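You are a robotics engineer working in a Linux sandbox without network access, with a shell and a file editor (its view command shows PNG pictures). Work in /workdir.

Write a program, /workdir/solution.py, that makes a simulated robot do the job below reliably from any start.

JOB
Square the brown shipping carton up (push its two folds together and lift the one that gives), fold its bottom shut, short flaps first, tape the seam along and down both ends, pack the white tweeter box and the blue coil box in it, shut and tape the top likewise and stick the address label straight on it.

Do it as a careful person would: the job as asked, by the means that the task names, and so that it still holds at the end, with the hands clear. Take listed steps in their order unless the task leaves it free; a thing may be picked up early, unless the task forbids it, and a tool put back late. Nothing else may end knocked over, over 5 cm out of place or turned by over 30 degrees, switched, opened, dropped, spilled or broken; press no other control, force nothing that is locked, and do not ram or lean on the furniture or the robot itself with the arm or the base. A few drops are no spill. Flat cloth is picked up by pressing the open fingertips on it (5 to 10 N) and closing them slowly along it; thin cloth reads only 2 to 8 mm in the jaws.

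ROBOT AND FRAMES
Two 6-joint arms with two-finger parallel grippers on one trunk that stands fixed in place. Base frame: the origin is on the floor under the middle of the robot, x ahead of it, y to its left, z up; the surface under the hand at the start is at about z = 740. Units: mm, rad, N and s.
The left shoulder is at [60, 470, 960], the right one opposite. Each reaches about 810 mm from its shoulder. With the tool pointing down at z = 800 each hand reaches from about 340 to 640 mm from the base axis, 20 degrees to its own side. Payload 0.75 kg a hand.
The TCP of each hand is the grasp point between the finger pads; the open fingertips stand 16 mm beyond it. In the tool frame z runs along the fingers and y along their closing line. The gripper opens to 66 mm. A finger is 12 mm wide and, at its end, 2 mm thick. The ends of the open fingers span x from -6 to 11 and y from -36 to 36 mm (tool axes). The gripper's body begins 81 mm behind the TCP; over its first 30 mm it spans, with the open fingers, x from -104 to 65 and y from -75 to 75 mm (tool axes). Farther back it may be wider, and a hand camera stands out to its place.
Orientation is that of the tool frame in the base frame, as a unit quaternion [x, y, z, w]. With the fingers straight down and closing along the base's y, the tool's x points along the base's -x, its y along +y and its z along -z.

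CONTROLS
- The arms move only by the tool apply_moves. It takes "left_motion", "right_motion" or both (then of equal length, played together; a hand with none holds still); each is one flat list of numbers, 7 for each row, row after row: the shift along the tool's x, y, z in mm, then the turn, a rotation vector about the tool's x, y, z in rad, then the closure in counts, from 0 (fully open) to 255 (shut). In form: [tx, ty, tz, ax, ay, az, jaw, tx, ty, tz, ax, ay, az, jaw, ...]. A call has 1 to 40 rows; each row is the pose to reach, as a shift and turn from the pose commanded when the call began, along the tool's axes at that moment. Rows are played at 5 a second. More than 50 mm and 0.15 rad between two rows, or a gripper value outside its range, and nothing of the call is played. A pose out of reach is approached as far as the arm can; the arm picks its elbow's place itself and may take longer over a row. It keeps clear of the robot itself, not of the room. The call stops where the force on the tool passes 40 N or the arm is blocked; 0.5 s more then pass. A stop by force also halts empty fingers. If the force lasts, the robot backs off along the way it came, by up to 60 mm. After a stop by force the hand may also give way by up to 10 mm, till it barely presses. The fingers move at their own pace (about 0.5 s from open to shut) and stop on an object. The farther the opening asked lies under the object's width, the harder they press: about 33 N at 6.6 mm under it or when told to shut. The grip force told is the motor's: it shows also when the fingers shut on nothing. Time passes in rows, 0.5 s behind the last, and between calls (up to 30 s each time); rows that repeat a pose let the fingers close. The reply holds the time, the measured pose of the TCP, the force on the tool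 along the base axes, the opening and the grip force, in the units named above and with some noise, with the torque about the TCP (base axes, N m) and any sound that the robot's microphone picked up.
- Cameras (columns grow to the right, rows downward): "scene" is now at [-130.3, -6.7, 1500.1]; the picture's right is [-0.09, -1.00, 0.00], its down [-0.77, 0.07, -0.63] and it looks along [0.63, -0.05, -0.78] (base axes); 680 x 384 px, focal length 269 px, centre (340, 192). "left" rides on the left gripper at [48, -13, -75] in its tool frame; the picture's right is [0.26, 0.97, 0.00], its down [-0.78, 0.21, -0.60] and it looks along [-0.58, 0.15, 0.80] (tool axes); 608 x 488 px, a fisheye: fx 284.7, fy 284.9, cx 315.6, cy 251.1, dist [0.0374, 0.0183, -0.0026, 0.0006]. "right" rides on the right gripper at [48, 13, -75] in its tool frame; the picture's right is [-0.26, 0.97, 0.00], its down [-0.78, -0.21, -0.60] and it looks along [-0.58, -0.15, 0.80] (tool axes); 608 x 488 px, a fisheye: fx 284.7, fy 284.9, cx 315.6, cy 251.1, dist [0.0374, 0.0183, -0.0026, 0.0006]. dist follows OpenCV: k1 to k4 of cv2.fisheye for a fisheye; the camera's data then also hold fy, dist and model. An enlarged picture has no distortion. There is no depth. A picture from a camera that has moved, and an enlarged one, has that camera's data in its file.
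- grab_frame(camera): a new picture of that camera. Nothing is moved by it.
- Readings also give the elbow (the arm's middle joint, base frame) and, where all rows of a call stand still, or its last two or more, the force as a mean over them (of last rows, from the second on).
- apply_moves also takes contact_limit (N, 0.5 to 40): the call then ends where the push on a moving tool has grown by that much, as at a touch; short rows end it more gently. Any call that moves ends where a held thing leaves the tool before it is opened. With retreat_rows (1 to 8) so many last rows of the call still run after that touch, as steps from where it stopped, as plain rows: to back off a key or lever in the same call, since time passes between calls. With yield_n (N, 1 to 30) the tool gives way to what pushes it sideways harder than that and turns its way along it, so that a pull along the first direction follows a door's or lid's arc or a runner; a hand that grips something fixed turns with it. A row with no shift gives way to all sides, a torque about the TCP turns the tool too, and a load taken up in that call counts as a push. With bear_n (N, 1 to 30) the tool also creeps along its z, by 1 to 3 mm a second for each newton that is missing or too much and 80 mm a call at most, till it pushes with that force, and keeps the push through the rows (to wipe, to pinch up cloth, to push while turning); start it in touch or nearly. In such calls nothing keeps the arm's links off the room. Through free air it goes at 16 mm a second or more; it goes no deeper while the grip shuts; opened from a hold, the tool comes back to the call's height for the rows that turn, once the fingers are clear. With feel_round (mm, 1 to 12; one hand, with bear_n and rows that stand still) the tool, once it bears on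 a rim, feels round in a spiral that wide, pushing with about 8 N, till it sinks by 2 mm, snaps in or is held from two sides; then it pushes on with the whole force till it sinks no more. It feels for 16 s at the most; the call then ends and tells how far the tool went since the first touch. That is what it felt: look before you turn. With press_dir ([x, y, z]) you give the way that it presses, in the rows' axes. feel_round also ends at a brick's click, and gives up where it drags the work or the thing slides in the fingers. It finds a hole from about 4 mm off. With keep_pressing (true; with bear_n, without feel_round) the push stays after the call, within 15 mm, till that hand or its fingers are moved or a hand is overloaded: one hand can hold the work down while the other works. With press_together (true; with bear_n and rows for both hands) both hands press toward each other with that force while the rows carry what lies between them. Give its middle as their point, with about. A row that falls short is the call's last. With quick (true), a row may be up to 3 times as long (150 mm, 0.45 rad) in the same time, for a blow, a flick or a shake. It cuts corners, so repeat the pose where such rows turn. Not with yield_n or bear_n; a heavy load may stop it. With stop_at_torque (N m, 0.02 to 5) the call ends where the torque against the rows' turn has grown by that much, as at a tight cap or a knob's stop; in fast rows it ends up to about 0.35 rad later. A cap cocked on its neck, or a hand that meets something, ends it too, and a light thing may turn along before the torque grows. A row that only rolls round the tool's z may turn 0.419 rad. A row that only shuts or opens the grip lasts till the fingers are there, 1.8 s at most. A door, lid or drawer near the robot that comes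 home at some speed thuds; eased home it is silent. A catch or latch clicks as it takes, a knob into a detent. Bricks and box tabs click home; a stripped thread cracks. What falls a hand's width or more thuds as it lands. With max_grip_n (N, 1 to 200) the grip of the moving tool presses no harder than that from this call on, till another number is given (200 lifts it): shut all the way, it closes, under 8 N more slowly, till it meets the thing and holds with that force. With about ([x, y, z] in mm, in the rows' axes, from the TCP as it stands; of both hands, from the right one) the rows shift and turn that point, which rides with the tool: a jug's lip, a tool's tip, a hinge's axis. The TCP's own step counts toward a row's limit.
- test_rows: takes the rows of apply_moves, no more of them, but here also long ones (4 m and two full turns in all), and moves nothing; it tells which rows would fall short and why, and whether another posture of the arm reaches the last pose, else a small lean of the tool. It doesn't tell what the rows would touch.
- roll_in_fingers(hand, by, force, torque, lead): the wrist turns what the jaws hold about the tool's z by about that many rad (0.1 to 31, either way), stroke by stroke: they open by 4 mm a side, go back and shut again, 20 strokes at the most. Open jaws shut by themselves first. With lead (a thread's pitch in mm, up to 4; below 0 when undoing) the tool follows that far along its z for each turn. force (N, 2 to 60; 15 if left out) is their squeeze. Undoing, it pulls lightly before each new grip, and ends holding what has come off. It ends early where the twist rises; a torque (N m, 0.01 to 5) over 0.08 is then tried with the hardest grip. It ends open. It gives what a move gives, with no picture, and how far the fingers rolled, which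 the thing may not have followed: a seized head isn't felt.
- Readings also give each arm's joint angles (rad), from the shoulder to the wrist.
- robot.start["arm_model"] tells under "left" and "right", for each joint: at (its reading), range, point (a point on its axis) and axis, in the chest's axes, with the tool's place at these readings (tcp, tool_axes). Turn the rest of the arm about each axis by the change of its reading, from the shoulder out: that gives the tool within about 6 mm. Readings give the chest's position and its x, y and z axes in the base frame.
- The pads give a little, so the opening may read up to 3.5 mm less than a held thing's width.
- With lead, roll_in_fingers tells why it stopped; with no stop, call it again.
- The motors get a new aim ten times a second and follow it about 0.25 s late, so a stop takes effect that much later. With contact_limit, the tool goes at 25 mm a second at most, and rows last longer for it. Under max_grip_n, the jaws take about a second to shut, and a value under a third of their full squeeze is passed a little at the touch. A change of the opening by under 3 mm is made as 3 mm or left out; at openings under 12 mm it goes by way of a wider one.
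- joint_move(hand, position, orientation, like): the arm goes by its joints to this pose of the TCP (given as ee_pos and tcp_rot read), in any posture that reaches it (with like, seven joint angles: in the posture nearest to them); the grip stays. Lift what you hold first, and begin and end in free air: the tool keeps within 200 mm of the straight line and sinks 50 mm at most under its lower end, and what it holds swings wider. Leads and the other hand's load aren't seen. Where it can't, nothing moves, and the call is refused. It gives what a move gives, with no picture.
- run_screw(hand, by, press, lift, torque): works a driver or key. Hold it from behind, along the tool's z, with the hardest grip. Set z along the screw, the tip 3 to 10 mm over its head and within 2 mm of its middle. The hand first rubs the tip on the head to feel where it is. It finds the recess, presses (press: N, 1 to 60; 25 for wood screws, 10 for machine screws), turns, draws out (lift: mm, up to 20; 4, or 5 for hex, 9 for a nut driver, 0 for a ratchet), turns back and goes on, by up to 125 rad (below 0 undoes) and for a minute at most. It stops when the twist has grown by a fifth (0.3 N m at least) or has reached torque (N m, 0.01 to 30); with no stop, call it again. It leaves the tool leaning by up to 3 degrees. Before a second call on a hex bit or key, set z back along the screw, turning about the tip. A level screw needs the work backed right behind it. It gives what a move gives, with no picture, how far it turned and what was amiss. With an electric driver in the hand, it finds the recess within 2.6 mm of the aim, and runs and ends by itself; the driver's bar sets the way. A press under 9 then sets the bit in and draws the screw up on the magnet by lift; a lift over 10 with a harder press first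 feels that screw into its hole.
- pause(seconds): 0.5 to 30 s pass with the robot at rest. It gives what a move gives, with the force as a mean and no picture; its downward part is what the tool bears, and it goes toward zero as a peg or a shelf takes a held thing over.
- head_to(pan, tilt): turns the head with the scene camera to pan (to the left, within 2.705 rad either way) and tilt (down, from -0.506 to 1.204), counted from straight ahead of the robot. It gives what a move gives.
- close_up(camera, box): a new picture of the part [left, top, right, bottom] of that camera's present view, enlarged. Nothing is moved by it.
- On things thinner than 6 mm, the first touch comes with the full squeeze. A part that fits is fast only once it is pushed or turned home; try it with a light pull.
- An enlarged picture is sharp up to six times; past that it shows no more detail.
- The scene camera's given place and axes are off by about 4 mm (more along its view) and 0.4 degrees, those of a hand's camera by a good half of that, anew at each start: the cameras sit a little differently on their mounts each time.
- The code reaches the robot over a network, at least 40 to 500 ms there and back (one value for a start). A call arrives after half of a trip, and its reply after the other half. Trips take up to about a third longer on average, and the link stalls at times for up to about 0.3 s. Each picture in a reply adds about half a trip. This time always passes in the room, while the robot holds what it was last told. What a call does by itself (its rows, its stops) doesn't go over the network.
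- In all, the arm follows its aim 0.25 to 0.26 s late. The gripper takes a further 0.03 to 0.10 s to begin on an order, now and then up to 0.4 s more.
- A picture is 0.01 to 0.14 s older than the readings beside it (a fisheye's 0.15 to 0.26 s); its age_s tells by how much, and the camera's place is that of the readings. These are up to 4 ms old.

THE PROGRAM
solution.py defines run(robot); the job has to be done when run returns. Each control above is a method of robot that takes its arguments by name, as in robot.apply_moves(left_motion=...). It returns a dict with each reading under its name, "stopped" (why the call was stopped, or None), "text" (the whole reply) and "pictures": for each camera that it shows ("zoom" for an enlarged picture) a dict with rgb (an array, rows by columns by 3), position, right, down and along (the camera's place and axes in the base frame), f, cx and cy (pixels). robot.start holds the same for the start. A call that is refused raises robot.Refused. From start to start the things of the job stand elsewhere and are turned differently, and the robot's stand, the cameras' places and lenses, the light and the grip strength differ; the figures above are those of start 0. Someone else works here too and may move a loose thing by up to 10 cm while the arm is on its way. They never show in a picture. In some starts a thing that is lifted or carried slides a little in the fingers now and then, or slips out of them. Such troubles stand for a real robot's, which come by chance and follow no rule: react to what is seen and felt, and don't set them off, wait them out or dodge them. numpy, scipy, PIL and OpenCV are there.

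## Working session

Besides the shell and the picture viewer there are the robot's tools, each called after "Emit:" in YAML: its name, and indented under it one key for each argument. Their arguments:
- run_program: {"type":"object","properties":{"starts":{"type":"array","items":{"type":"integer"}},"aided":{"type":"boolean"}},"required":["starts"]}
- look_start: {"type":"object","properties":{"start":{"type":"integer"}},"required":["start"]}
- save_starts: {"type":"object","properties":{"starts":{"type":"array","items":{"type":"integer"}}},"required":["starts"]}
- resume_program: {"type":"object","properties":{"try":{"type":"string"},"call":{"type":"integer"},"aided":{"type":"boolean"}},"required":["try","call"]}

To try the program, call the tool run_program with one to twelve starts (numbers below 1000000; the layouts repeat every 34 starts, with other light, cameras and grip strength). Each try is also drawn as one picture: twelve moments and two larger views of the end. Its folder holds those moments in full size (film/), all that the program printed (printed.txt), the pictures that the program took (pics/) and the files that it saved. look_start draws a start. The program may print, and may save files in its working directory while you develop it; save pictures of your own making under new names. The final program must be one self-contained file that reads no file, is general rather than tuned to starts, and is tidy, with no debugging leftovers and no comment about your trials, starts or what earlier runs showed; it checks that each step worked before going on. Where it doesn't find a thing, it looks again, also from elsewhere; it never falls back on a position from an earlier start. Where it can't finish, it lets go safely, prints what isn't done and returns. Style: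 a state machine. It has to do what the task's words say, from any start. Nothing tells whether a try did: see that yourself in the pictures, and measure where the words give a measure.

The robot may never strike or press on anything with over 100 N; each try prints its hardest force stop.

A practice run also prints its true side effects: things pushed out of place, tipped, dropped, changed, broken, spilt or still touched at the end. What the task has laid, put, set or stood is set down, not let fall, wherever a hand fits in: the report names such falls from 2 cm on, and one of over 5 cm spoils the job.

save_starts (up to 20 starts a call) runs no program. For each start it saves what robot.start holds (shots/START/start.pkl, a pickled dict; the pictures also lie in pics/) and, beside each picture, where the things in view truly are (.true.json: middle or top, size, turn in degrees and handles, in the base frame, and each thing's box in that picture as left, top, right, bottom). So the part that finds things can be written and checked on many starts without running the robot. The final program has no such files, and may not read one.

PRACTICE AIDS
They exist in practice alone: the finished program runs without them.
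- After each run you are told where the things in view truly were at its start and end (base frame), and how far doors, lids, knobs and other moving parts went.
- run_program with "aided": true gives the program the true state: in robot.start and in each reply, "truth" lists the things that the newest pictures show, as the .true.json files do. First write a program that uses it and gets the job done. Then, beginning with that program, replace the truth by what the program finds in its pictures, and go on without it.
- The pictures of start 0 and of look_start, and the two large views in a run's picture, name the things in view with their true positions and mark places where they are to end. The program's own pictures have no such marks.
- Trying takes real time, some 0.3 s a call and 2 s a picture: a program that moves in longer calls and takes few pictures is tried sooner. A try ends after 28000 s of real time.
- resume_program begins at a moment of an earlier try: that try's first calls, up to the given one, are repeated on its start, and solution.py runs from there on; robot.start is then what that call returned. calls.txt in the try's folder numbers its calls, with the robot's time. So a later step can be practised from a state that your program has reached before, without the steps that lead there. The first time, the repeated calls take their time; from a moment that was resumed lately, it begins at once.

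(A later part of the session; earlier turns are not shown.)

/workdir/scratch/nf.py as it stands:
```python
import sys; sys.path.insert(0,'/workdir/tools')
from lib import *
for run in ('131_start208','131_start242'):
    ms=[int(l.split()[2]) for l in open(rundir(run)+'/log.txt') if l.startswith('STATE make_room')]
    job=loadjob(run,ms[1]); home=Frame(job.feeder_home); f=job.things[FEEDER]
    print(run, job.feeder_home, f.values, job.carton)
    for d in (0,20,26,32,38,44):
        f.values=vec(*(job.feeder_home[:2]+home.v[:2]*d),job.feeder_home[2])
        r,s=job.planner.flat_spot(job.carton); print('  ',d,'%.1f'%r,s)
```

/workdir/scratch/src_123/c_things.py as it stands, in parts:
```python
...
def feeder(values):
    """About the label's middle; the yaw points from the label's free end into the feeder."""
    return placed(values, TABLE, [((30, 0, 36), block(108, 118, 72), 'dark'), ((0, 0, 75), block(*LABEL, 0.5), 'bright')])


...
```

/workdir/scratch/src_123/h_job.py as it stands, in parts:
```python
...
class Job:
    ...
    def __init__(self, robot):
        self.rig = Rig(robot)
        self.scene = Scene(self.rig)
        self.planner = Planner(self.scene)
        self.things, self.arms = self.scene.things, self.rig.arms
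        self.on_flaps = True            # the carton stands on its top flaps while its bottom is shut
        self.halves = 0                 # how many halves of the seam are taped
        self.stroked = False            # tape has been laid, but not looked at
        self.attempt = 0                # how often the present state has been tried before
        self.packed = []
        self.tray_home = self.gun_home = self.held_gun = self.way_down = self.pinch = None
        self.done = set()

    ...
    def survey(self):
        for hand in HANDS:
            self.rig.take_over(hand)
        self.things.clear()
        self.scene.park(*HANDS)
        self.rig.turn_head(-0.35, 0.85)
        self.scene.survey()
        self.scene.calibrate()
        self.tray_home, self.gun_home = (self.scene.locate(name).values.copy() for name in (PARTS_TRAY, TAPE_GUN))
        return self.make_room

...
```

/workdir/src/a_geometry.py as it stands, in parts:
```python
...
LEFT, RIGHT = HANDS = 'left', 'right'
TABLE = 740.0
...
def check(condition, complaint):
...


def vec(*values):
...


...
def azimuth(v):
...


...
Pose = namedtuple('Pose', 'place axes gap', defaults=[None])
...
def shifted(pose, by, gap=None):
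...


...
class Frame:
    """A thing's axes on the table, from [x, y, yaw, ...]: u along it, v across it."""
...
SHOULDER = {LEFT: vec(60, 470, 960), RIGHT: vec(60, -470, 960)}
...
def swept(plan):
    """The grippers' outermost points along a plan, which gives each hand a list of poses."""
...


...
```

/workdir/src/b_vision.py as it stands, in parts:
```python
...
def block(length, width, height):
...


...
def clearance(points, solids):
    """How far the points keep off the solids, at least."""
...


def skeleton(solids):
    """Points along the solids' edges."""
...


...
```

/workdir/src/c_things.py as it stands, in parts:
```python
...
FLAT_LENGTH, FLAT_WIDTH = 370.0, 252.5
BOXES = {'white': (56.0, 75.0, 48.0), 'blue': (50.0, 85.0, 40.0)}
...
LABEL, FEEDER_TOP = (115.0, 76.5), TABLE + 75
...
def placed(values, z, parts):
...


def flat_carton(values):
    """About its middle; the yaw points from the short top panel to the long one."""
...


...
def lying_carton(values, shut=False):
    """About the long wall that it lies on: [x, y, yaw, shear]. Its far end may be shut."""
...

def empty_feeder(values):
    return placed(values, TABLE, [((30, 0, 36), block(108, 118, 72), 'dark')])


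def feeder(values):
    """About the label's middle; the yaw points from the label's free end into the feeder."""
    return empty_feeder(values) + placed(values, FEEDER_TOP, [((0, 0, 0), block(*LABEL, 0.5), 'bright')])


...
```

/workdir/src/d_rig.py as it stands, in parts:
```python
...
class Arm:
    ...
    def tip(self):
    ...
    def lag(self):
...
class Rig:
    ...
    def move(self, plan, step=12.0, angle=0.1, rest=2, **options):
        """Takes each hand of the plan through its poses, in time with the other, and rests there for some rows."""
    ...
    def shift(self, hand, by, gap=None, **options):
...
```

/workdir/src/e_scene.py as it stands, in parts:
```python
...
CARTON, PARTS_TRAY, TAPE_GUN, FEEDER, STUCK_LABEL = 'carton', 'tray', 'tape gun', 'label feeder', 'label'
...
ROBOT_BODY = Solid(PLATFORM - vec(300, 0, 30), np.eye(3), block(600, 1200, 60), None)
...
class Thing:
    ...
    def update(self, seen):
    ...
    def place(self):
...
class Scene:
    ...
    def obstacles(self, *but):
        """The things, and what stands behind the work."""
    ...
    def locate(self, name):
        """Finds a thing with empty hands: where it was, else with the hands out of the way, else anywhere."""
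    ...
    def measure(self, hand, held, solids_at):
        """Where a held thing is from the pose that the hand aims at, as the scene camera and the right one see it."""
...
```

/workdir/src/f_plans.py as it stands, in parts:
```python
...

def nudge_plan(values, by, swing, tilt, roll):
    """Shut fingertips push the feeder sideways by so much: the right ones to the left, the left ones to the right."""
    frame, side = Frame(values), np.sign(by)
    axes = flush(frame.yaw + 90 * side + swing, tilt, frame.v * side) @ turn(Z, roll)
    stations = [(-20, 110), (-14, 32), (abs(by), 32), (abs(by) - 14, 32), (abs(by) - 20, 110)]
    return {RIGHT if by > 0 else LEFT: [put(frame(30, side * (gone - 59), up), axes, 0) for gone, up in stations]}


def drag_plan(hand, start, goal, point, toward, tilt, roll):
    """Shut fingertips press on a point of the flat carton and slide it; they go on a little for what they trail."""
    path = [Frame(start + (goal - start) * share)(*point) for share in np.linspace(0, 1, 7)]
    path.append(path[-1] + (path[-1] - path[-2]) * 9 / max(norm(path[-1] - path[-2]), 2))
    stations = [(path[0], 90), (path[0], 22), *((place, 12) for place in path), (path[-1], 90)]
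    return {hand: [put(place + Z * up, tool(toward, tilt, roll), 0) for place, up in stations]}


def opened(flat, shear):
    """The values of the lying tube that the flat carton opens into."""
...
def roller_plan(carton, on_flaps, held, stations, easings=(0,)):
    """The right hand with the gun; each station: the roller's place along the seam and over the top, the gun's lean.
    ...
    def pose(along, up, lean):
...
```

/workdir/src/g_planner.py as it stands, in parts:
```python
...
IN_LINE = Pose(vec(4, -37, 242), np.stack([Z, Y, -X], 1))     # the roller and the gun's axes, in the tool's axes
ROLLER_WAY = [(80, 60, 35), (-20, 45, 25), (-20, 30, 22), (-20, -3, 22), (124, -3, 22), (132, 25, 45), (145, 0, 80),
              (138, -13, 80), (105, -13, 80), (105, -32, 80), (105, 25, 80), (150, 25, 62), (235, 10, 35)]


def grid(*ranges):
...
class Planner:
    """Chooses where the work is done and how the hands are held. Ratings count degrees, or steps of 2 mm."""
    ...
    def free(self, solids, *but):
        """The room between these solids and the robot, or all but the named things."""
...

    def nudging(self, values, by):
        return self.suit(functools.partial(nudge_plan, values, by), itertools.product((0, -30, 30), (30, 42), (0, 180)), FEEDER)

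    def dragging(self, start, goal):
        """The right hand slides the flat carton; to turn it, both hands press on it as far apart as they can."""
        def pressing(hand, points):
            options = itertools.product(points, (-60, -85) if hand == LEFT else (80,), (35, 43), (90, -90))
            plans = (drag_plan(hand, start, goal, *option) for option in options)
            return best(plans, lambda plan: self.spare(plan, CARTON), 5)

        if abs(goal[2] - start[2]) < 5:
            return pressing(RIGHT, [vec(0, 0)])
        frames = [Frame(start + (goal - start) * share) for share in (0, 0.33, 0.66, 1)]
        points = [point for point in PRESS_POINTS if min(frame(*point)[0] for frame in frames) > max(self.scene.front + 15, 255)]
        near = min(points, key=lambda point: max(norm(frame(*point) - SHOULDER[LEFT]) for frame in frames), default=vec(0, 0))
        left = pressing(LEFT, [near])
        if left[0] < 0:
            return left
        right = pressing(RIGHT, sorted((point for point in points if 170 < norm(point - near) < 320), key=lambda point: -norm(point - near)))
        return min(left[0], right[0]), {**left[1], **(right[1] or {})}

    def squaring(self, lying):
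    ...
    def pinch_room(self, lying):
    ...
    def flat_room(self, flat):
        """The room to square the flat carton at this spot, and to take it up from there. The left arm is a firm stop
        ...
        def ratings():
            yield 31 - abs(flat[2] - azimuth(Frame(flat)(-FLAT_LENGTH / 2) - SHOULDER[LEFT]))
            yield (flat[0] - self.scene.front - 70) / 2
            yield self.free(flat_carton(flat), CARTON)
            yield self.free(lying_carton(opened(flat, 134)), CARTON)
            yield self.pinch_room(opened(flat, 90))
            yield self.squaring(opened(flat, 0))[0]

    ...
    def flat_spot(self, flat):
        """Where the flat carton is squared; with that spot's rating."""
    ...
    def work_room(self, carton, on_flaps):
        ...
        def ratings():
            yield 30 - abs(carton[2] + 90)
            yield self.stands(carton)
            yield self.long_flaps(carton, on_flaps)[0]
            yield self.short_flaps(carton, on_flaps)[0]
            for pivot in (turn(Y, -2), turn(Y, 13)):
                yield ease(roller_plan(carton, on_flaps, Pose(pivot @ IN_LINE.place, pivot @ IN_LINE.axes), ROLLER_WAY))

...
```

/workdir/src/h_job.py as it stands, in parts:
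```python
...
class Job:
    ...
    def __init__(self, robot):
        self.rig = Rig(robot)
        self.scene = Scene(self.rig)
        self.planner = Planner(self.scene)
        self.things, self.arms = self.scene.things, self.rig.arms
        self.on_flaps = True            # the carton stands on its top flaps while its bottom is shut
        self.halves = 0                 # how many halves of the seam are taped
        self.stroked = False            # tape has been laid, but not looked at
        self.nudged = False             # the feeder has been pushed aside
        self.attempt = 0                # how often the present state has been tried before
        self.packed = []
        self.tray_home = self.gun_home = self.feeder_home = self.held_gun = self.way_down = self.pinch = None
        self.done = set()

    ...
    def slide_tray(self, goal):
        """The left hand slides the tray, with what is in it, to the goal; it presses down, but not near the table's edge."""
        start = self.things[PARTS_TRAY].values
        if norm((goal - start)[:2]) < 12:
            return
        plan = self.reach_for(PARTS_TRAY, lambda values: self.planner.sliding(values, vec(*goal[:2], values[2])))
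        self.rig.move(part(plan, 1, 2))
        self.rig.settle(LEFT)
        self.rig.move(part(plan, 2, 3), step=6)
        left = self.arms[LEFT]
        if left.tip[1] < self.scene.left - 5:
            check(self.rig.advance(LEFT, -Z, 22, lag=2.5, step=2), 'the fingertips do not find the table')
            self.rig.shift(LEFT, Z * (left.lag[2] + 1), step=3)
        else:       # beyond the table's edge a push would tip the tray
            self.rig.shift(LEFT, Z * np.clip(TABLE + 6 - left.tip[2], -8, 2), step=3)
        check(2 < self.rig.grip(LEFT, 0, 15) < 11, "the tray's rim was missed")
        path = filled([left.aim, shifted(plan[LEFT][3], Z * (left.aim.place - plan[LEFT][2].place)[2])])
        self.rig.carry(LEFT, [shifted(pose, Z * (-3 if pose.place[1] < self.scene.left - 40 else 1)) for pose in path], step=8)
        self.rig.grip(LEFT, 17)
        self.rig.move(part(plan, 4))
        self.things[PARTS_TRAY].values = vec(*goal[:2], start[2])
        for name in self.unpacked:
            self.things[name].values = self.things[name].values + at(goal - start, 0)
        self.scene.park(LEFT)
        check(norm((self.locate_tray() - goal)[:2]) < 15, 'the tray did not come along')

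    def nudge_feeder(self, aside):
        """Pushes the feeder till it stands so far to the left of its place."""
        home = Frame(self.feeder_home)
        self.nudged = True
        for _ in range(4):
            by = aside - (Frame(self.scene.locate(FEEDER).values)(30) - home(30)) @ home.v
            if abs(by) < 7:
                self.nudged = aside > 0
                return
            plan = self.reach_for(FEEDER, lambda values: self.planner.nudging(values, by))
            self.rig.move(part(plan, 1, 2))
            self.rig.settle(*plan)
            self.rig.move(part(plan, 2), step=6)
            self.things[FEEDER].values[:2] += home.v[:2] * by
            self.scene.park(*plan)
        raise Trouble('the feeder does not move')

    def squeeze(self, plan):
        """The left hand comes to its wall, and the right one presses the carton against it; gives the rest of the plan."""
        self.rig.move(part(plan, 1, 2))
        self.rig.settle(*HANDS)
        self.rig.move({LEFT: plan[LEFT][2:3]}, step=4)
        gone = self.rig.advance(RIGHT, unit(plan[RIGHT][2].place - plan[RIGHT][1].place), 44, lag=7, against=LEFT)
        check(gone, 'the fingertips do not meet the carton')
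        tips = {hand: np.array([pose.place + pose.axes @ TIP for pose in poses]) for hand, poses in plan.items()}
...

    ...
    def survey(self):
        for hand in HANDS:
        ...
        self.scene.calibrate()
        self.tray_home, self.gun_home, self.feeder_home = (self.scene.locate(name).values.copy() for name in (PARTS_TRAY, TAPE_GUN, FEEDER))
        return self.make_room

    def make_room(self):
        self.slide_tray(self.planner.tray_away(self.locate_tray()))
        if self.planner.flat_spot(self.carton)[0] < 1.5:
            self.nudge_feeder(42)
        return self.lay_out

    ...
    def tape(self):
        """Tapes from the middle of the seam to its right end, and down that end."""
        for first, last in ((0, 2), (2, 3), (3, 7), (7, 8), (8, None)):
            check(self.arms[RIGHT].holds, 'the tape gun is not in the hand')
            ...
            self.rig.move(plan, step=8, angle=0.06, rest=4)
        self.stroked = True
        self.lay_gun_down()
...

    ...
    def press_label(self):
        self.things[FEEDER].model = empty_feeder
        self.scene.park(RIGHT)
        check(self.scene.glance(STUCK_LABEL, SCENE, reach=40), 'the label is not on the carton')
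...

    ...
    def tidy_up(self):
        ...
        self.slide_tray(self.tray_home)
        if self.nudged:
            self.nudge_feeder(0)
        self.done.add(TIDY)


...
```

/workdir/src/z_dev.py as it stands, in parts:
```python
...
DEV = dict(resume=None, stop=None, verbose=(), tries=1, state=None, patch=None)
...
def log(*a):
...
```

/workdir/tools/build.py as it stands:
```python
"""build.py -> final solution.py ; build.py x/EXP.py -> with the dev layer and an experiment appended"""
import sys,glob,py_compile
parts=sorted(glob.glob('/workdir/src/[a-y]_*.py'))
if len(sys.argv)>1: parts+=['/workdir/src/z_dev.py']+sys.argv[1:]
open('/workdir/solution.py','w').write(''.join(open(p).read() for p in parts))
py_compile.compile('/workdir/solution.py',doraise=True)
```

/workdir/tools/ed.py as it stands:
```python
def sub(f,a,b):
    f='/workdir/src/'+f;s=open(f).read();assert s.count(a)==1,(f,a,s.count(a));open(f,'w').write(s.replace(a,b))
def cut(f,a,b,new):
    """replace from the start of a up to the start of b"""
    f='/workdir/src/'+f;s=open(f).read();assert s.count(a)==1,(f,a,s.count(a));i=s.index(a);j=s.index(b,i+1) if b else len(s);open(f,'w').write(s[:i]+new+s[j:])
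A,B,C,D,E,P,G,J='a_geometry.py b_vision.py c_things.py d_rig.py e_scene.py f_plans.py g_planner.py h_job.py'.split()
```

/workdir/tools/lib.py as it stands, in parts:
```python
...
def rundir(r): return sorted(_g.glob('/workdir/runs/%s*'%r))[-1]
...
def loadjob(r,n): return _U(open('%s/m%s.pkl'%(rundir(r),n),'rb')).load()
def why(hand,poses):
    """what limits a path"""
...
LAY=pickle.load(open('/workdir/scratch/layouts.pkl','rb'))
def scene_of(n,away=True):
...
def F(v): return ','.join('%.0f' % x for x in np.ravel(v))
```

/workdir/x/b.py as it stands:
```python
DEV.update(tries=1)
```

```bash
cd /workdir; sed -n 9,52p src/g_planner.py; sed -n 150,168p src/g_planner.py; sed -n 218,251p src/a_geometry.py; grep -n "def solids" -A12 src/e_scene.py; cat >> scratch/nf.py <<'E'
    pl=job.planner; print(job.scene.front,job.scene.left,job.scene.back,{k:t.values for k,t in job.things.items()})
    for d in (0,40):
        f.values=vec(*(job.feeder_home[:2]+home.v[:2]*d),job.feeder_home[2]); R=[]
        for flat in grid(range(330, 420, 20), range(-420, -320, 20), (-88, -80, -72)):
            r=[31 - abs(flat[2] - azimuth(Frame(flat)(-FLAT_LENGTH / 2) - SHOULDER[LEFT])),(flat[0] - job.scene.front - 70) / 2,pl.free(flat_carton(flat), CARTON),pl.free(lying_carton(opened(flat, 134)), CARTON)]
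            if min(r)<-3: continue
            r+=[pl.pinch_room(opened(flat, 90)),pl.squaring(opened(flat, 0))[0]]; R.append((min(r),flat,vec(*r)))
        for r in sorted(R,key=lambda r:-r[0])[:6]: print(d,r[1],r[2])
    break
E
python3 scratch/nf.py | tail -13
```

```text
def grid(*ranges):
    return [vec(*values) for values in itertools.product(*ranges)]


def nearest(spots, values):
    return sorted(spots, key=lambda spot: apart(spot, values))


FLAP_PINCHES = [(0, 50), (12, 50), (24, 50), (33, 45)]
PRESS_POINTS = grid((-155, -80, 0, 80, 155), (-95, 0, 95))
FLAT_SPOTS = grid(range(350, 480, 20), range(-400, -230, 30), [0])
WORK_SPOTS = nearest(grid(range(312, 400, 12), range(-220, -130, 10), (-85, -92, -99)), vec(345, -185, -92))
LABEL_SPOTS = nearest(grid(range(315, 380, 15), range(-240, -150, 20), (-100, -90, -80, -70)), WORK_SPOTS[0])
TURNING_SPOTS = grid((335, 360, 385), (-190, -220, -250), [0])


def body(carton):
    """The standing carton as one solid."""
    return placed(carton, TABLE, [((0, 0, 90), block(LENGTH + 2 * CARD, WIDTH + 2 * CARD, 180), None)])


class Planner:
    """Chooses where the work is done and how the hands are held. Ratings count degrees, or steps of 2 mm."""

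    def __init__(self, scene):
        self.scene = scene
        self.turned = True      # the carton's last stroke did not only shift it

    def spare(self, plan, *but):
        """The least room along a plan: for the joints, and between the hands and all but the named things."""
        return min(ease(plan), clearance(swept(plan), self.scene.obstacles(*but)) / 2)

    def free(self, solids, *but):
        """The room between these solids and the robot, or all but the named things."""
        others, points = self.scene.obstacles(*but), skeleton(solids)
        return min(clearance(points, [*others, ROBOT_BODY]), clearance(skeleton(others), solids)) / 2

    def suit(self, planner, options, *but):
        """The plan in which each hand has the option that suits it; with its rating."""
        plans = [planner(*option) for option in options]
        rated = {hand: best((plan[hand] for plan in plans), lambda poses: self.spare({hand: poses}, *but)) for hand in plans[0]}
        return min(rating for rating, _ in rated.values()), {hand: poses for hand, (_, poses) in rated.items()}

        def ratings():
            yield min(self.scene.left - 36 - goal[1], skeleton(tray(goal))[:, 0].min() - self.scene.front + 45) / 2
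            for share in (1, 0.66, 0.33):
                yield self.free(tray(start + (goal - start) * share), PARTS_TRAY, *BOXES) * 2
            yield self.sliding(start, goal)[0]

        return least(ratings())

    def tray_away(self, start):
        """The spot farthest to the left that the tray can be slid to."""
        far = 15 - skeleton(tray(start))[:, 1].min()
        spots = [start + vec(x, y, 0) for y in np.arange(far, 20, -12) for x in (0, -20)]
        rating, spot = best(spots, lambda goal: self.tray_room(start, goal), 6)
        return spot if rating > 0 else start

    def pinch_room(self, lying):
        return best(FLAP_PINCHES, lambda pinch: ease(part(raise_plan(lying, lying, True, *pinch), 0, 4)))[0]

    def flat_room(self, flat):
def ease(plan):
    """The least room along a plan; below 0 it can't be played."""
    least = np.inf
    for hand, poses in plan.items():
        path = filled(poses)
        jump = np.abs(np.diff([inverse(hand, p) for p in path + path[-1:]], axis=0)).max()
        least = min(least, min(room(hand, p) for p in path), 100 * (1.2 - jump))
    return least


def best(options, rating, enough=8.0):
    """The first option that is rated well enough, else the best one; with its rating."""
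    found = (-np.inf, None)
    for option in options:
        found = max(found, (rating(option), option), key=lambda rated: rated[0])
        if found[0] >= enough:
            break
    return found


def choose(options, rating, what, enough=8.0):
    rated, option = best(options, rating, enough)
    check(rated > 0, f'there is no room to {what}')
    return option


def least(ratings):
    """The lowest of the ratings; those after a bad one are not worked out."""
    lowest = np.inf
    for rating in ratings:
        lowest = min(lowest, rating)
        if lowest < 0:
            break
    return lowest
34:    def solids(self):
35-        return self.model(self.values)
36-
37-    @property
38-    def corners(self):
39-        return np.vstack([corners(solid) for solid in self.solids])
40-
41-    @property
42-    def place(self):
43-        return at(self.values, TABLE)
44-
45-    @property
46-    def yaw(self):
--
105:    def solids(self, *but):
106-        return [solid for name, thing in self.things.items() if name not in but for solid in thing.solids]
107-
108-    def obstacles(self, *but):
109-        """The things, and what stands behind the work."""
110-        return self.solids(*but) + [Solid(vec(self.back + 100, -340, 880), np.eye(3), block(200, 460, 280), None)]
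111-
112-    def travel(self, hand, goal, load=TIP, **options):
113-        """Takes a hand through free air to the goal; after a stop it goes on slowly."""
114-        arm, other = self.rig.arms[hand], self.rig.arms[HANDS[hand == LEFT]]
115-        for step in (40, 15, 15):
116-            arm.trim[:] = 0
117-            way = functools.partial(route, hand, obstacles=[TABLE_TOP, *self.obstacles(), *gripper(other.aim)], load=load)
--
207:        def solids(values):
208-            return solids_at(aim.place + aim.axes @ moved(values).place, aim.axes @ moved(values).axes)
209-
210-        def model(values):
211-            return solids(values), [far, corrected(near, errors + np.pad(values[6:], (0, 7)))]
212-
213-        far, near = self.rig.look(SCENE, skeleton(solids(np.zeros(6)))), self.rig.look(RIGHT)
214-        fits = (fit(model, np.eye(11)[4] * pivot, [8, 8, 8, 0.12, 0.12, 0.004] + [0.006] * 5, self.in_front(None), (40, 25, 14, 8, 5, 4))
215-                for pivot in (0, 0.2, -0.2, 0.4))
216-        found = best(fits, lambda found: found.share, 0.5)[1]
217-        check(found.share > 0.3 and found.count >= 20, f'the {hand} hand has lost what it held')
218-        return moved(found.values)
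219-
205.0 90.0 590.0 {'blue': array([315.1,  72.8,  81.6]), 'white': array([ 298.3,  -15.4, -102.5]), 'tray': array([306.9,  29.1,  79.3]), 'carton': array([ 369. , -439.4,  -64.8]), 'tape gun': array([ 249.3, -745.6,    4.6]), 'label feeder': array([448.4, -54.4,  10.2])}
0 [ 350. -380.  -80.] [19.9 37.5  8.2  0.1  8.7  3.8]
0 [ 350. -360.  -80.] [19.3 37.5  0.1 -0.1  9.6  5.2]
0 [ 390. -380.  -72.] [27.  57.5  3.5 -1.3  4.9  0.1]
0 [ 330. -400.  -88.] [12.  27.5 11.3 -1.5  9.6 -0.7]
0 [ 350. -340.  -80.] [18.7 37.5 -1.7 -1.6  9.6  0.4]
0 [ 330. -380.  -88.] [11.4 27.5 11.3 -2.3  8.5  3.1]
40 [ 350. -380.  -80.] [19.9 37.5 12.5  0.7  8.7  3.8]
40 [ 350. -360.  -80.] [19.3 37.5 12.5  0.5  9.6  5.2]
40 [ 370. -380.  -88.] [ 8.5 47.5 28.7  0.3  8.   0.5]
40 [ 350. -340.  -80.] [18.7 37.5  8.5  0.3  9.6  0.4]
40 [ 350. -380.  -88.] [ 9.9 37.5 18.7  0.1  8.2  2.9]
40 [ 330. -380.  -88.] [11.4 27.5 11.3 -0.2  8.5  3.1]
```

```bash
cd /workdir; grep -n "^def clearance" -A12 src/*.py | cut -d- -f3- ; grep -n "^def skeleton" -A8 src/*.py| cut -d- -f3-; grep -n "^def lying_carton" -A22 src/c_things.py; cat > scratch/nf2.py <<'E'
import sys; sys.path.insert(0,'/workdir/tools')
from lib import *
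job=loadjob('131_start208',135); home=Frame(job.feeder_home); f=job.things[FEEDER]; pl=job.planner
for d in (0,40):
  f.values=vec(*(job.feeder_home[:2]+home.v[:2]*d),job.feeder_home[2])
  for flat in ((350,-380,-80),(350,-400,-80),(370,-400,-80),(370,-380,-88),(370,-400,-88),(390,-400,-72),(350,-420,-80),(370,-420,-88)):
    flat=vec(*flat); S=lying_carton(opened(flat,134))
    o={k:min(clearance(skeleton(S),t.solids),clearance(skeleton(t.solids),S)) for k,t in job.things.items() if k!=CARTON}
    o['robot']=clearance(skeleton(S),[ROBOT_BODY]); o['back']=clearance(skeleton(S),job.scene.obstacles(*job.things))
    p=pl.squaring(opened(flat,0))[1]
    print(d,flat,' '.join('%s %.0f'%(k[:5],v) for k,v in o.items()),'| flat %.0f'%pl.free(flat_carton(flat),CARTON),'sq',[ (h[0],why(h,p[h]),'%.0f'%clearance(swept({h:p[h]}),job.scene.obstacles(CARTON))) for h in p])
print(LAY[4])
E
python3 scratch/nf2.py
```

```text
src/b_vision.py:118:def clearance(points, solids):
    """How far the points keep off the solids, at least."""
    return min([(((points - s.place) @ s.axes) @ s.shape.normals.T - s.shape.depths).max(1).min() for s in solids], default=np.inf)


def skeleton(solids):
    """Points along the solids' edges."""
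    ends = np.vstack([corners(solid)[solid.shape.edges] for solid in solids])
    return np.vstack([ends[:, 0] + (ends[:, 1] - ends[:, 0]) * share for share in np.arange(0, 1, 0.125)])


def carried(solids, owners, points):
    """Points given in their owners' axes, in the base frame."""
src/b_vision.py:123:def skeleton(solids):
    """Points along the solids' edges."""
    ends = np.vstack([corners(solid)[solid.shape.edges] for solid in solids])
    return np.vstack([ends[:, 0] + (ends[:, 1] - ends[:, 0]) * share for share in np.arange(0, 1, 0.125)])


def carried(solids, owners, points):
    """Points given in their owners' axes, in the base frame."""
    places, axes = np.array([s.place for s in solids]), np.array([s.axes for s in solids])
47:def lying_carton(values, shut=False):
48-    """About the long wall that it lies on: [x, y, yaw, shear]. Its far end may be shut."""
49-    middle = Frame(values)(WIDTH / 2 * cos(values[3]), 0, CARD + WIDTH / 2 * sin(values[3]))
50-    return tube(middle, turn(Z, values[2]) @ turn(X, 90), values[3], [0] * 4, [90 * shut] * 4)
51-
52-
53-def wall_middle(on_flaps):
54-    return TABLE + LONG_HINGE + (FLAP if on_flaps else 0.3)
55-
56-
57-def standing_carton(values, on_flaps):
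58-    """On its top flaps or on its shut bottom: [x, y, yaw, four upper flap angles, shear]. Folded flaps keep it square."""
59-    shear = values[7] if on_flaps and values[3] < 45 else 90
60-    return tube(at(values, wall_middle(on_flaps)), turn(Z, values[2]), shear, values[3:7], [90 * (not on_flaps)] * 4)
61-
62-
63-def shut_carton(values):
64-    return standing_carton([*values, 90, 90, 90, 90], False)
65-
66-
67-def tray(values):
68-    rim = tuple((x * (TRAY[0] / 2 - 13) + 13 * cos(a + b), y * (TRAY[1] / 2 - 13) + 13 * sin(a + b))
69-                for a, x, y in ((0, 1, 1), (90, -1, 1), (180, -1, -1), (270, 1, -1)) for b in (0, 45, 90))
0 [ 350. -380.  -80.] blue 104 white 42 tray 58 tape  172 label 0 robot 2 back 110 | flat 8 sq [('l', '  4 q2hi@1', '10'), ('r', ' 34 plat@2', '30')]
0 [ 350. -400.  -80.] blue 124 white 55 tray 68 tape  158 label 1 robot 2 back 110 | flat 12 sq [('l', ' -2 q2hi@1', '0'), ('r', ' 34 plat@2', '25')]
0 [ 370. -400.  -80.] blue 121 white 55 tray 71 tape  156 label -8 robot 18 back 90 | flat 17 sq [('l', ' -5 q2hi@1', '22'), ('r', ' 34 plat@2', '26')]
0 [ 370. -380.  -88.] blue 114 white 55 tray 60 tape  172 label -16 robot 54 back 93 | flat 15 sq [('l', '  0 q2hi@1', '6'), ('r', ' 33 q5lo@0', '30')]
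0 [ 370. -400.  -88.] blue 131 white 57 tray 71 tape  158 label -4 robot 54 back 93 | flat 25 sq [('l', ' -8 q3lo@1', '14'), ('r', ' 34 q5lo@0', '28')]
0 [ 390. -400.  -72.] blue 118 white 55 tray 71 tape  144 label -1 robot 8 back 70 | flat 11 sq [('l', ' -8 q3lo@1', '0'), ('r', ' 35 plat@2', '22')]
0 [ 350. -420.  -80.] blue 144 white 59 tray 74 tape  144 label 1 robot 2 back 110 | flat 12 sq [('l', '-29 q3lo@1', '0'), ('r', ' 34 plat@2', '6')]
0 [ 370. -420.  -88.] blue 149 white 65 tray 84 tape  144 label 1 robot 54 back 93 | flat 26 sq [('l', '-48 q3lo@1', '14'), ('r', ' 36 q5lo@0', '9')]
40 [ 350. -380.  -80.] blue 104 white 42 tray 58 tape  172 label 1 robot 2 back 110 | flat 12 sq [('l', '  4 q2hi@1', '10'), ('r', ' 34 plat@2', '30')]
40 [ 350. -400.  -80.] blue 124 white 55 tray 68 tape  158 label 11 robot 2 back 110 | flat 12 sq [('l', ' -2 q2hi@1', '1'), ('r', ' 34 plat@2', '25')]
40 [ 370. -400.  -80.] blue 121 white 55 tray 71 tape  156 label 5 robot 18 back 90 | flat 17 sq [('l', ' -5 q2hi@1', '22'), ('r', ' 34 plat@2', '26')]
40 [ 370. -380.  -88.] blue 114 white 55 tray 60 tape  172 label 1 robot 54 back 93 | flat 29 sq [('l', '  0 q2hi@1', '6'), ('r', ' 33 q5lo@0', '30')]
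40 [ 370. -400.  -88.] blue 131 white 57 tray 71 tape  158 label 15 robot 54 back 93 | flat 29 sq [('l', ' -8 q3lo@1', '14'), ('r', ' 34 q5lo@0', '28')]
40 [ 390. -400.  -72.] blue 118 white 55 tray 71 tape  144 label 8 robot 8 back 70 | flat 11 sq [('l', ' -8 q3lo@1', '0'), ('r', ' 35 plat@2', '22')]
40 [ 350. -420.  -80.] blue 144 white 59 tray 74 tape  144 label 15 robot 2 back 110 | flat 12 sq [('l', '-29 q3lo@1', '20'), ('r', ' 34 plat@2', '6')]
40 [ 370. -420.  -88.] blue 149 white 65 tray 84 tape  144 label 25 robot 54 back 93 | flat 26 sq [('l', '-48 q3lo@1', '18'), ('r', ' 36 q5lo@0', '9')]
({'carton': array([ 373.3, -439. ,  -65. ]), 'tray': array([313., -37.,  79.]), 'white': array([304., -81.,  77.]), 'blue': array([322.,   7.,  81.]), 'tape gun': array([ 254., -748.,    5.]), 'label feeder': array([461., -99.,  10.])}, (np.float64(205.0), np.float64(80.0), 590.0))
```

```bash
cd /workdir; cp -r src scratch/src_131; cd tools; python3 - <<'E'
from ed import *
sub(G,"yield self.free(lying_carton(opened(flat, 134)), CARTON)","yield self.free(lying_carton(opened(flat, 124)), CARTON)")
cut(G,"    def nudging(self, values, by):","    def dragging(","")
cut(P,"def nudge_plan(","def drag_plan(","")
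cut(J,"    def nudge_feeder(self, aside):","    def squeeze(","")
sub(J,"""        if self.planner.flat_spot(self.carton)[0] < 1.5:
            self.nudge_feeder(42)
""","")
sub(J,"""        if self.nudged:
            self.nudge_feeder(0)
""","")
sub(J,"        self.nudged = False             # the feeder has been pushed aside\n","")
sub(J,"self.tray_home = self.gun_home = self.feeder_home = self.held_gun","self.tray_home = self.gun_home = self.held_gun")
sub(J,"self.tray_home, self.gun_home, self.feeder_home = (self.scene.locate(name).values.copy() for name in (PARTS_TRAY, TAPE_GUN, FEEDER))","self.tray_home, self.gun_home = (self.scene.locate(name).values.copy() for name in (PARTS_TRAY, TAPE_GUN))")
sub(J,"        self.things[FEEDER].model = empty_feeder\n","")
sub(C,'''def empty_feeder(values):
    return placed(values, TABLE, [((30, 0, 36), block(108, 118, 72), 'dark')])


''','')
sub(C,"    return empty_feeder(values) + placed(values, FEEDER_TOP, [((0, 0, 0), block(*LABEL, 0.5), 'bright')])","    return placed(values, TABLE, [((30, 0, 36), block(108, 118, 72), 'dark'),\n                                  ((0, 0, FEEDER_TOP - TABLE), block(*LABEL, 0.5), 'bright')])")
# tray
sub(J,"self.rig.shift(LEFT, Z * (left.lag[2] + 1), step=3)","self.rig.shift(LEFT, Z * max(left.lag[2] - 3, 0), step=3)")
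sub(J,"np.clip(TABLE + 6 - left.tip[2], -8, 2)","np.clip(TABLE + 5 - left.tip[2], -8, 0)")
sub(J,"[shifted(pose, Z * (-3 if pose.place[1] < self.scene.left - 40 else 1)) for pose in path]","[shifted(pose, Z * 2 * (pose.place[1] > self.scene.left - 40)) for pose in path]")
# tape
sub(G,"""ROLLER_WAY = [(80, 60, 35), (-20, 45, 25), (-20, 30, 22), (-20, -3, 22), (124, -3, 22), (132, 25, 45), (145, 0, 80),
              (138, -13, 80), (105, -13, 80), (105, -32, 80), (105, 25, 80), (150, 25, 62), (235, 10, 35)]
""","""# The stretches of the roller's way. Each station: its place along the seam, its height over it, and the gun's lean.
ROLLER_WAY = (OVER, DOWN, SET_ON, ROLL, AT_END, LEG) = (
    [(80, 60, 35), (-20, 45, 25)], [(-20, 30, 22)], [(-20, -3, 22), (8, -3, 22)],
    [(20, -3, 22), (124, -3, 22), (132, 25, 45), (145, 0, 80)], [(138, -13, 80)],
    [(105, -13, 80), (105, -32, 80), (105, 25, 80), (150, 25, 62), (235, 10, 35)])
""")
sub(G,"Pose(pivot @ IN_LINE.place, pivot @ IN_LINE.axes), ROLLER_WAY))","Pose(pivot @ IN_LINE.place, pivot @ IN_LINE.axes), sum(ROLLER_WAY, [])))")
cut(J,"        for first, last in ((0, 2), (2, 3), (3, 7), (7, 8), (8, None)):","        self.stroked = True","""        for stretch in ROLLER_WAY:
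            check(self.arms[RIGHT].holds, 'the tape gun is not in the hand')
            seen = self.scene.measure(RIGHT, self.held_gun, gun)
            if stretch is ROLL:     # pressed on the seam the gun gives, as it should; only its sideways drift is made up for
                axle = self.held_gun.axes[:, 2]
                seen = shifted(self.held_gun, axle * (axle @ (seen.place - self.held_gun.place)))
            self.held_gun = seen
            self.rig.move(roller_plan(self.carton, self.on_flaps, seen, stretch, range(0, 13, 3)), step=8, angle=0.06, rest=4)
""")
E
cd ..; grep -n "def shifted" -A2 src/a_geometry.py; grep -n "def placed" -A5 src/c_things.py; cat > scratch/nf.py <<'E'
import sys; sys.path.insert(0,'/workdir/tools')
from lib import *
for run in ('131_start208','131_start242'):
    ms=[int(l.split()[2]) for l in open(rundir(run)+'/log.txt') if l.startswith('STATE make_room')]
    job=loadjob(run,ms[1]); f=job.things[FEEDER]; f.values=job.feeder_home
    r,s=job.planner.flat_spot(job.carton); print(run,'%.1f'%r,s)
    for d in grid((-8,0,8),(-8,0,8),[0])+[vec(0,0,3),vec(0,0,-3)]: print('%.1f'%job.planner.flat_room(s+d),end=' ')
    print()
E
python3 scratch/nf.py
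```

```text
110:def shifted(pose, by, gap=None):
111-    return Pose(pose.place + by, pose.axes, pose.gap if gap is None else gap)
112-
17:def placed(values, z, parts):
18-    axes = turn(Z, values[2])
19-    return [Solid(at(values, z) + axes @ vec(*offset), axes, shape, colour) for offset, shape, colour in parts]
20-
21-
22-def flat_carton(values):
131_start208 1.0 [ 350. -380.  -80.]
-0.2 0.1 0.1 0.4 1.0 0.3 0.6 -0.1 -0.8 -1.4 -2.0 
131_start242 0.1 [ 350. -360.  -80.]
0.1 0.1 0.1 0.2 0.1 -0.6 -1.1 -0.2 -2.6 -1.4 -3.8 
```

```bash
cd /workdir; grep -n "ROBOT_BODY =\|^PLATFORM" src/*.py; sed -n 22,46p src/c_things.py; cat > scratch/nf2.py <<'E'
import sys; sys.path.insert(0,'/workdir/tools')
from lib import *
job=loadjob('131_start242',62); pl=job.planner; f=job.things[FEEDER]
for k in (PARTS_TRAY,*BOXES): job.things[k].values[1]+=65
R=[]
for flat in grid(range(320,400,10),range(-410,-340,10),(-92,-88,-84,-80,-76,-72)):
    r=[]
    for sh in (124,134):
        S=lying_carton(opened(flat,sh)); r+=[min(clearance(skeleton(S),f.solids),clearance(skeleton(f.solids),S)),clearance(skeleton(S),[ROBOT_BODY])]
    if min(r[:2])<0: continue
    p=pl.squaring(opened(flat,0))
    r+=[2*pl.free(flat_carton(flat),CARTON),2*p[0],2*pl.pinch_room(opened(flat,90))]
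    R.append((min(r[:2]+r[4:]),flat,vec(*r)))
for r in sorted(R,key=lambda r:-r[0])[:12]: print(r[1],r[2])
E
python3 scratch/nf2.py
```

```text
src/a_geometry.py:147:PLATFORM = vec(180, 0, 833)
src/e_scene.py:8:ROBOT_BODY = Solid(PLATFORM - vec(300, 0, 30), np.eye(3), block(600, 1200, 60), None)
def flat_carton(values):
    """About its middle; the yaw points from the short top panel to the long one."""
    return placed(values, TABLE, [((-75, 0, 1.75), block(218, FLAT_WIDTH, CARD), 'card'),
                                  ((75, 0, 10.5), block(219, FLAT_WIDTH, CARD), 'card'),
                                  ((0.5, 0, 5.5), block(FLAT_LENGTH - 1, 245, 5), 'card')])


def tube(middle, axes, shear, upper, lower):
    """The opened carton: x runs along the long walls, z along the tube. The flaps at its two ends are folded
    inward by the angles in `upper` and `lower`, in the order -x, +x, -y, +y."""
    across = heading(shear)
    solids = []
    for k, (offset, along, length, hinge) in enumerate([
            (-X * LENGTH / 2, -across, WIDTH, SHORT_HINGE), (X * LENGTH / 2, across, WIDTH, SHORT_HINGE),
            (-across * WIDTH / 2, X, LENGTH, LONG_HINGE), (across * WIDTH / 2, -X, LENGTH, LONG_HINGE)]):
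        out = np.cross(along, Z)
        wall = np.stack([along, -out, Z], 1)
        solids.append(Solid(middle + axes @ (offset + out * CARD / 2), axes @ wall, block(length + 3, CARD, WALL), 'card'))
        for end, angle in ((1, upper[k]), (-1, lower[k])):
            flap = wall @ turn(X, -end * angle)
            place = offset + Z * end * hinge + flap @ vec(0, -CARD / 2, end * FLAP / 2)
            solids.append(Solid(middle + axes @ place, axes @ flap, block(length - 4, CARD, FLAP), 'card'))
    return solids


[ 320. -390.  -88.] [ 4.1  9.3  1.3  8.4 20.8  6.6 19.1]
[ 320. -360.  -88.] [ 1.3  9.3 -0.5  8.4 11.7  9.9 19. ]
[ 350. -370.  -80.] [ 1.2  6.4  0.8  1.6  7.9  6.5 19.1]
[ 370. -380.  -76.] [ 1.1 11.1 -0.8  4.5 12.3  3.  20.7]
[ 320. -400.  -88.] [ 8.8  9.3 -0.6  8.4 20.8  1.  19.1]
[ 350. -380.  -80.] [ 1.   6.4  1.   1.6 17.8  7.5 17.4]
[ 320. -350.  -88.] [ 1.1  9.3 -2.1  8.4  3.4  0.9 19. ]
[ 320. -370.  -88.] [ 0.9  9.3  0.9  8.4 20.8 10.6 19. ]
[ 350. -390.  -80.] [ 0.6  6.4  1.2  1.6 25.   2.  20.7]
[ 350. -360.  -80.] [ 0.5  6.4  0.5  1.6  0.3 10.7 19.1]
[ 340. -380.  -92.] [ 0.2 32.9 -8.7 32.9 27.4  5.1 19. ]
[ 320. -390.  -92.] [ 0.1 17.1 -3.9 17.3 20.8  4.2 19. ]
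```

```bash
cd /workdir/tools; python3 - <<'E'
from ed import *
sub(G,"            yield self.free(lying_carton(opened(flat, 124)), CARTON)\n","""            bent = lying_carton(opened(flat, 134))      # if need be its flaps, which give, may brush a thing on the last stretch
            yield max(self.free(bent, CARTON), self.free(bent[::3] + lying_carton(opened(flat, 105)), CARTON) / 2.5)
""")
E
cd ..; python3 scratch/nf.py; cat > scratch/fs.py <<'E'
import sys; sys.path.insert(0,'/workdir/tools')
from lib import *
for n in range(34):
    sc,pl=scene_of(n); r,s=pl.flat_spot(sc.things[CARTON].values); b=pl.free(lying_carton(opened(s,134)),CARTON)
    print(n,'%.1f'%r,F(s),'bent %.1f'%b,end=' | ')
E
python3 scratch/fs.py
```

```text
131_start208 1.7 [ 350. -380.  -88.]
1.6 1.8 0.3 0.7 1.7 0.3 -0.4 0.4 0.3 0.8 -0.0 
131_start242 0.1 [ 350. -360.  -80.]
0.2 -0.0 -0.3 0.2 0.1 -0.6 -0.4 -0.2 -2.6 -0.2 -1.2 
0 8.1 390,-340,-80 bent 9.5 | 1 8.6 430,-300,-64 bent 7.3 | 2 8.3 430,-320,-83 bent 9.7 | 3 8.0 410,-340,-72 bent 10.7 | 4 2.2 350,-380,-80 bent -0.6 | 5 9.0 470,-280,-64 bent 18.6 | 6 9.6 410,-320,-80 bent 9.7 | 7 8.0 410,-340,-72 bent 10.7 | 8 8.1 430,-320,-77 bent 5.4 | 9 9.7 390,-300,-80 bent 8.1 | 10 8.6 350,-340,-88 bent 17.0 | 11 8.1 390,-340,-80 bent 16.8 | 12 9.6 390,-320,-80 bent 9.6 | 13 9.0 330,-340,-88 bent 9.0 | 14 8.0 370,-340,-80 bent 8.2 | 15 8.6 350,-340,-88 bent 16.1 | 16 8.0 410,-340,-72 bent 10.3 | 17 8.7 390,-340,-84 bent 11.2 | 18 8.6 330,-360,-88 bent 9.0 | 19 9.4 430,-320,-72 bent 9.4 | 20 8.6 350,-340,-88 bent 9.6 | 21 8.1 390,-340,-80 bent 9.6 | 22 8.0 430,-320,-70 bent 9.6 | 23 9.1 390,-340,-80 bent 16.1 | 24 8.4 450,-300,-72 bent 11.9 | 25 8.3 330,-360,-90 bent 9.6 | 26 8.6 330,-360,-88 bent 9.0 | 27 9.0 330,-320,-88 bent 9.0 | 28 8.6 350,-340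,-88 bent 17.0 | 29 8.9 390,-340,-80 bent 8.3 | 30 9.0 390,-340,-80 bent 7.8 | 31 8.0 410,-340,-72 bent 8.7 | 32 9.0 330,-340,-88 bent 9.0 | 33 8.1 350,-340,-88 bent 8.1 | 
```

```bash
cd /workdir; cat > scratch/nf2.py <<'E'
import sys; sys.path.insert(0,'/workdir/tools')
from lib import *
job=loadjob('131_start208',135); pl=job.planner; f=job.things[FEEDER]; f.values=job.feeder_home
R=[]
for flat in grid(range(310,400,10),range(-400,-340,10),(-92,-88,-84,-80,-76,-72)):
    r=[]
    for S in (lying_carton(opened(flat,105)),lying_carton(opened(flat,134))[::3],lying_carton(opened(flat,134))):
        r+=[min(clearance(skeleton(S),f.solids),clearance(skeleton(f.solids),S)),clearance(skeleton(S),[ROBOT_BODY])]
    if min(r[:4])<0: continue
    p=pl.squaring(opened(flat,0))
    r+=[2*pl.free(flat_carton(flat),CARTON),2*p[0],2*pl.pinch_room(opened(flat,90))]
    R.append((min(r[:4]+r[6:]),flat,vec(*r)))
for r in sorted(R,key=lambda r:-r[0])[:12]: print(r[1],r[2])
E
python3 scratch/nf2.py
```

```text
[ 320. -380.  -92.] [16.6 16.9 17.9 88.2 -9.8 17.3 20.8  8.4 19. ]
[ 320. -370.  -88.] [ 7.9 10.7 32.8 79.3 -0.   8.4 20.2 10.6 19. ]
[ 340. -380.  -88.] [  8.9  29.5  17.2  99.3 -14.5  24.1  29.2   7.9  16.7]
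[ 320. -380.  -88.] [ 8.7 10.7 34.4 79.3  0.4  8.4 20.8  7.7 17.3]
[ 350. -380.  -80.] [ 7.8 13.  45.5 69.4  0.1  1.6 16.4  7.5 17.4]
[ 310. -380.  -92.] [15.6  7.1 25.6 78.2 -2.6  7.7 20.8  9.2 19. ]
[ 320. -370.  -92.] [  6.9  16.9  17.4  88.2 -11.6  17.3  20.8   7.3  19. ]
[ 320. -390.  -88.] [16.3 10.7 34.8 79.3  0.8  8.4 20.8  6.6 19.1]
[ 330. -380.  -92.] [ 16.2  26.8  10.9  98.2 -12.   26.6  20.8   6.5  19. ]
[ 330. -380.  -84.] [13.3  6.5 44.4 69.2  0.   1.  20.8  8.5 19.1]
[ 330. -370.  -84.] [ 7.1  6.5 43.1 69.2  0.3  1.  12.4 10.3 19.1]
[ 310. -390.  -92.] [20.8  7.1 27.2 78.2 -1.5  7.7 20.8  6.3 19. ]
```

```bash
cd /workdir; sed -i 's/lying_carton(opened(flat, 105)), CARTON) \/ 2.5)/lying_carton(opened(flat, 98)), CARTON) \/ 2.5)/' src/g_planner.py; python3 scratch/nf.py | head -2; python3 tools/build.py x/b.py; cat tools/mockall.sh; time tools/mockall.sh 4 18 1 8
```

```text
131_start208 3.1 [ 330. -380.  -88.]
2.6 2.6 1.5 2.9 3.1 1.8 2.1 3.6 2.0 2.1 2.9 
#!/bin/bash
# mockall.sh START... : only the failures
cd /workdir; for i in ${@:-$(seq 0 33)}; do echo $i; done | xargs -P 2 -I{} sh -c 'python3 tools/mock.py {} 2>&1 | tail -4 | tr "\n" " " | sed "s/.*| \([^|]*| [^|]*\)$/\1/; s/Not done.*mock/mock/" | cut -c1-200; echo' | grep . | sed 's/.*job is done.*mock \([0-9]*\) calls \([0-9]*\).*/ok\1(\2)/' | tr '\n' ' ' | sed 's/ \([a-z_2]* [0-9]* |\)/\n\1/g'; echo
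ok18(372)
lay_out 18 | lay_out: the flat carton does not come to its spot calls 86 mock 4 calls 86 rows 740 pics 1  ok1(385) ok8(356) 
real	2m11.402s
user	4m8.943s
sys	0m0.687s
```

```bash
cd /workdir; grep -n "def stroke" -A26 src/g_planner.py; cat > x/l4.py <<'E'
_s = Planner.stroke
def _st(self, start, goal, *a):
    e = _s(self, start, goal, *a); print('\n', F(start), '->', F(e), 'goal', F(goal), end=' '); return e
Planner.stroke = _st
DEV.update(stop=['push_open'])
E
python3 tools/build.py x/l4.py; python3 tools/mock.py 4 2>&1 | tail -16
```

```text
206:    def stroke(self, start, goal, spots, model, planner):
207-        """Where the carton's next move ends: at the goal, else turned as far as can be, at a spot to go on from."""
208-        def ratings(begin, end):
209-            yield (end[0] - self.scene.front - 35) / 2
210-            for share in (1, 0.75, 0.5, 0.25):
211-                yield self.free(model(begin + (end - begin) * share), CARTON) * 2 + leeway
212-            yield planner(begin, end)[0]
213-
214-        def rating(end):
215-            rated = least(ratings(start, end))
216-            if rated < 0 or end is goal:
217-                return rated + 2 * (rated > 0)
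218-            onward = goal if abs(goal[2] - end[2]) < 1 else end + Z * np.clip(goal[2] - end[2], -30, 30)
219-            return min(rated, max(least(ratings(end - Z * way * 3, onward)), 0.1)) / (1 if self.turned or end[2] != start[2] else 100)
220-
221-        turning, leeway = abs(goal[2] - start[2]), max(0, 6 - self.free(model(start), CARTON) * 2)
222-        way = np.sign(goal[2] - start[2])
223-        ends = [at(spot, start[2] + way * angle) for angle in (*np.arange(min(turning, 100), 0, -10), 0) for spot in nearest(spots, goal)]
224-        chosen = choose([goal] * int(turning < 95) + [end for end in ends if apart(end, start) > 20], rating, 'move the carton', 3)
225-        self.turned = chosen[2] != start[2]
226-        return chosen
227-
228-    def lying_spot(self, carton):
229-        """Where the carton is laid over, to be taken up by its other end; with that spot's rating."""
230-        def ratings(lying):
231-            yield (lying[0] - self.scene.front - 105) / 2
232-            yield self.free(lying_carton(lying, True), CARTON)
survey 0 | make_room 6 | lay_out 18 | 
 373,-439,-65 -> 350,-370,-68 goal 330,-380,-88 
 350,-370,-68 -> 350,-400,-68 goal 330,-380,-88 
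 350,-400,-68 -> 350,-370,-68 goal 330,-380,-88 
 350,-370,-68 -> 350,-400,-68 goal 330,-380,-88 
 350,-400,-68 -> 350,-370,-68 goal 330,-380,-88 
 350,-370,-68 -> 350,-400,-68 goal 330,-380,-88 
 350,-400,-68 -> 350,-370,-68 goal 330,-380,-88 
 350,-370,-68 -> 350,-400,-68 goal 330,-380,-88 
 350,-400,-68 -> 350,-370,-68 goal 330,-380,-88 
 350,-370,-68 -> 350,-400,-68 goal 330,-380,-88 
 350,-400,-68 -> 350,-370,-68 goal 330,-380,-88 
 350,-370,-68 -> 350,-400,-68 goal 330,-380,-88 
 350,-400,-68 -> 350,-370,-68 goal 330,-380,-88 lay_out: the flat carton does not come to its spot
calls 86
mock 4 calls 86 rows 740 pics 1
```

```bash
cd /workdir; cat > scratch/nf3.py <<'E'
import sys; sys.path.insert(0,'/workdir/tools')
from lib import *
sc,pl=scene_of(4); print(sc.things[PARTS_TRAY].values)
for a,b in (((373,-439,-65),(330,-380,-88)),((373,-439,-65),(350,-380,-80)),((350,-370,-68),(330,-380,-88)),((350,-370,-68),(350,-380,-80)),((350,-400,-68),(330,-380,-88)),((350,-400,-68),(350,-380,-80)),((350,-370,-68),(350,-370,-78)),((350,-370,-68),(350,-370,-88)),((370,-400,-68),(370,-400,-88)),((350,-400,-68),(350,-400,-88))):
    a,b=vec(*a),vec(*b); r,p=pl.dragging(a,b)
    print(a,b,'free',vec(*[pl.free(flat_carton(a+(b-a)*s),CARTON)*2 for s in (0,.25,.5,.75,1)]),'drag %.1f'%r,[(h[0],why(h,p[h]),'%.0f'%clearance(swept({h:p[h]}),sc.obstacles(CARTON)),F(p[h][2].place)) for h in p or ()])
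E
python3 scratch/nf3.py
```

```text
[313.   23.1  79. ]
[ 373. -439.  -65.] [ 330. -380.  -88.] free [11.4 25.  25.  25.  22.6] drag -124.1 [('l', '-124 q3lo@1', '-3', '388,-249,764')]
[ 373. -439.  -65.] [ 350. -380.  -80.] free [11.4 25.  25.  21.  14.5] drag -124.1 [('l', '-124 q3lo@1', '-1', '388,-249,764')]
[ 350. -370.  -68.] [ 330. -380.  -88.] free [25.  25.  23.3 16.2 22.6] drag -20.1 [('l', '-20 q3lo@8', '36', '286,-217,764')]
[ 350. -370.  -68.] [ 350. -380.  -80.] free [25.  25.  24.4 17.2 14.5] drag -25.2 [('l', '-25 q3lo@8', '36', '286,-217,764')]
[ 350. -400.  -68.] [ 330. -380.  -88.] free [25.  25.  25.  23.4 22.6] drag -53.8 [('l', '-54 q3lo@1', '35', '286,-247,764')]
[ 350. -400.  -68.] [ 350. -380.  -80.] free [25.  25.  25.  18.5 14.5] drag -53.8 [('l', '-54 q3lo@1', '36', '286,-247,764')]
[ 350. -370.  -68.] [ 350. -370.  -78.] free [25.  25.  25.  20.5 12.6] drag -3.2 [('l', ' -3 q2hi@8', '17', '286,-217,764')]
[ 350. -370.  -68.] [ 350. -370.  -88.] free [25.  25.  12.6 11.3 19.2] drag -9.4 [('l', ' -9 q3lo@8', '26', '286,-217,764')]
[ 370. -400.  -68.] [ 370. -400.  -88.] free [25.  21.6 29.5 42.3 47.9] drag -82.8 [('l', '-83 q3lo@8', '19', '306,-247,764')]
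[ 350. -400.  -68.] [ 350. -400.  -88.] free [25.  25.  25.  26.  37.4] drag -68.4 [('l', '-68 q3lo@8', '32', '286,-247,764')]
```

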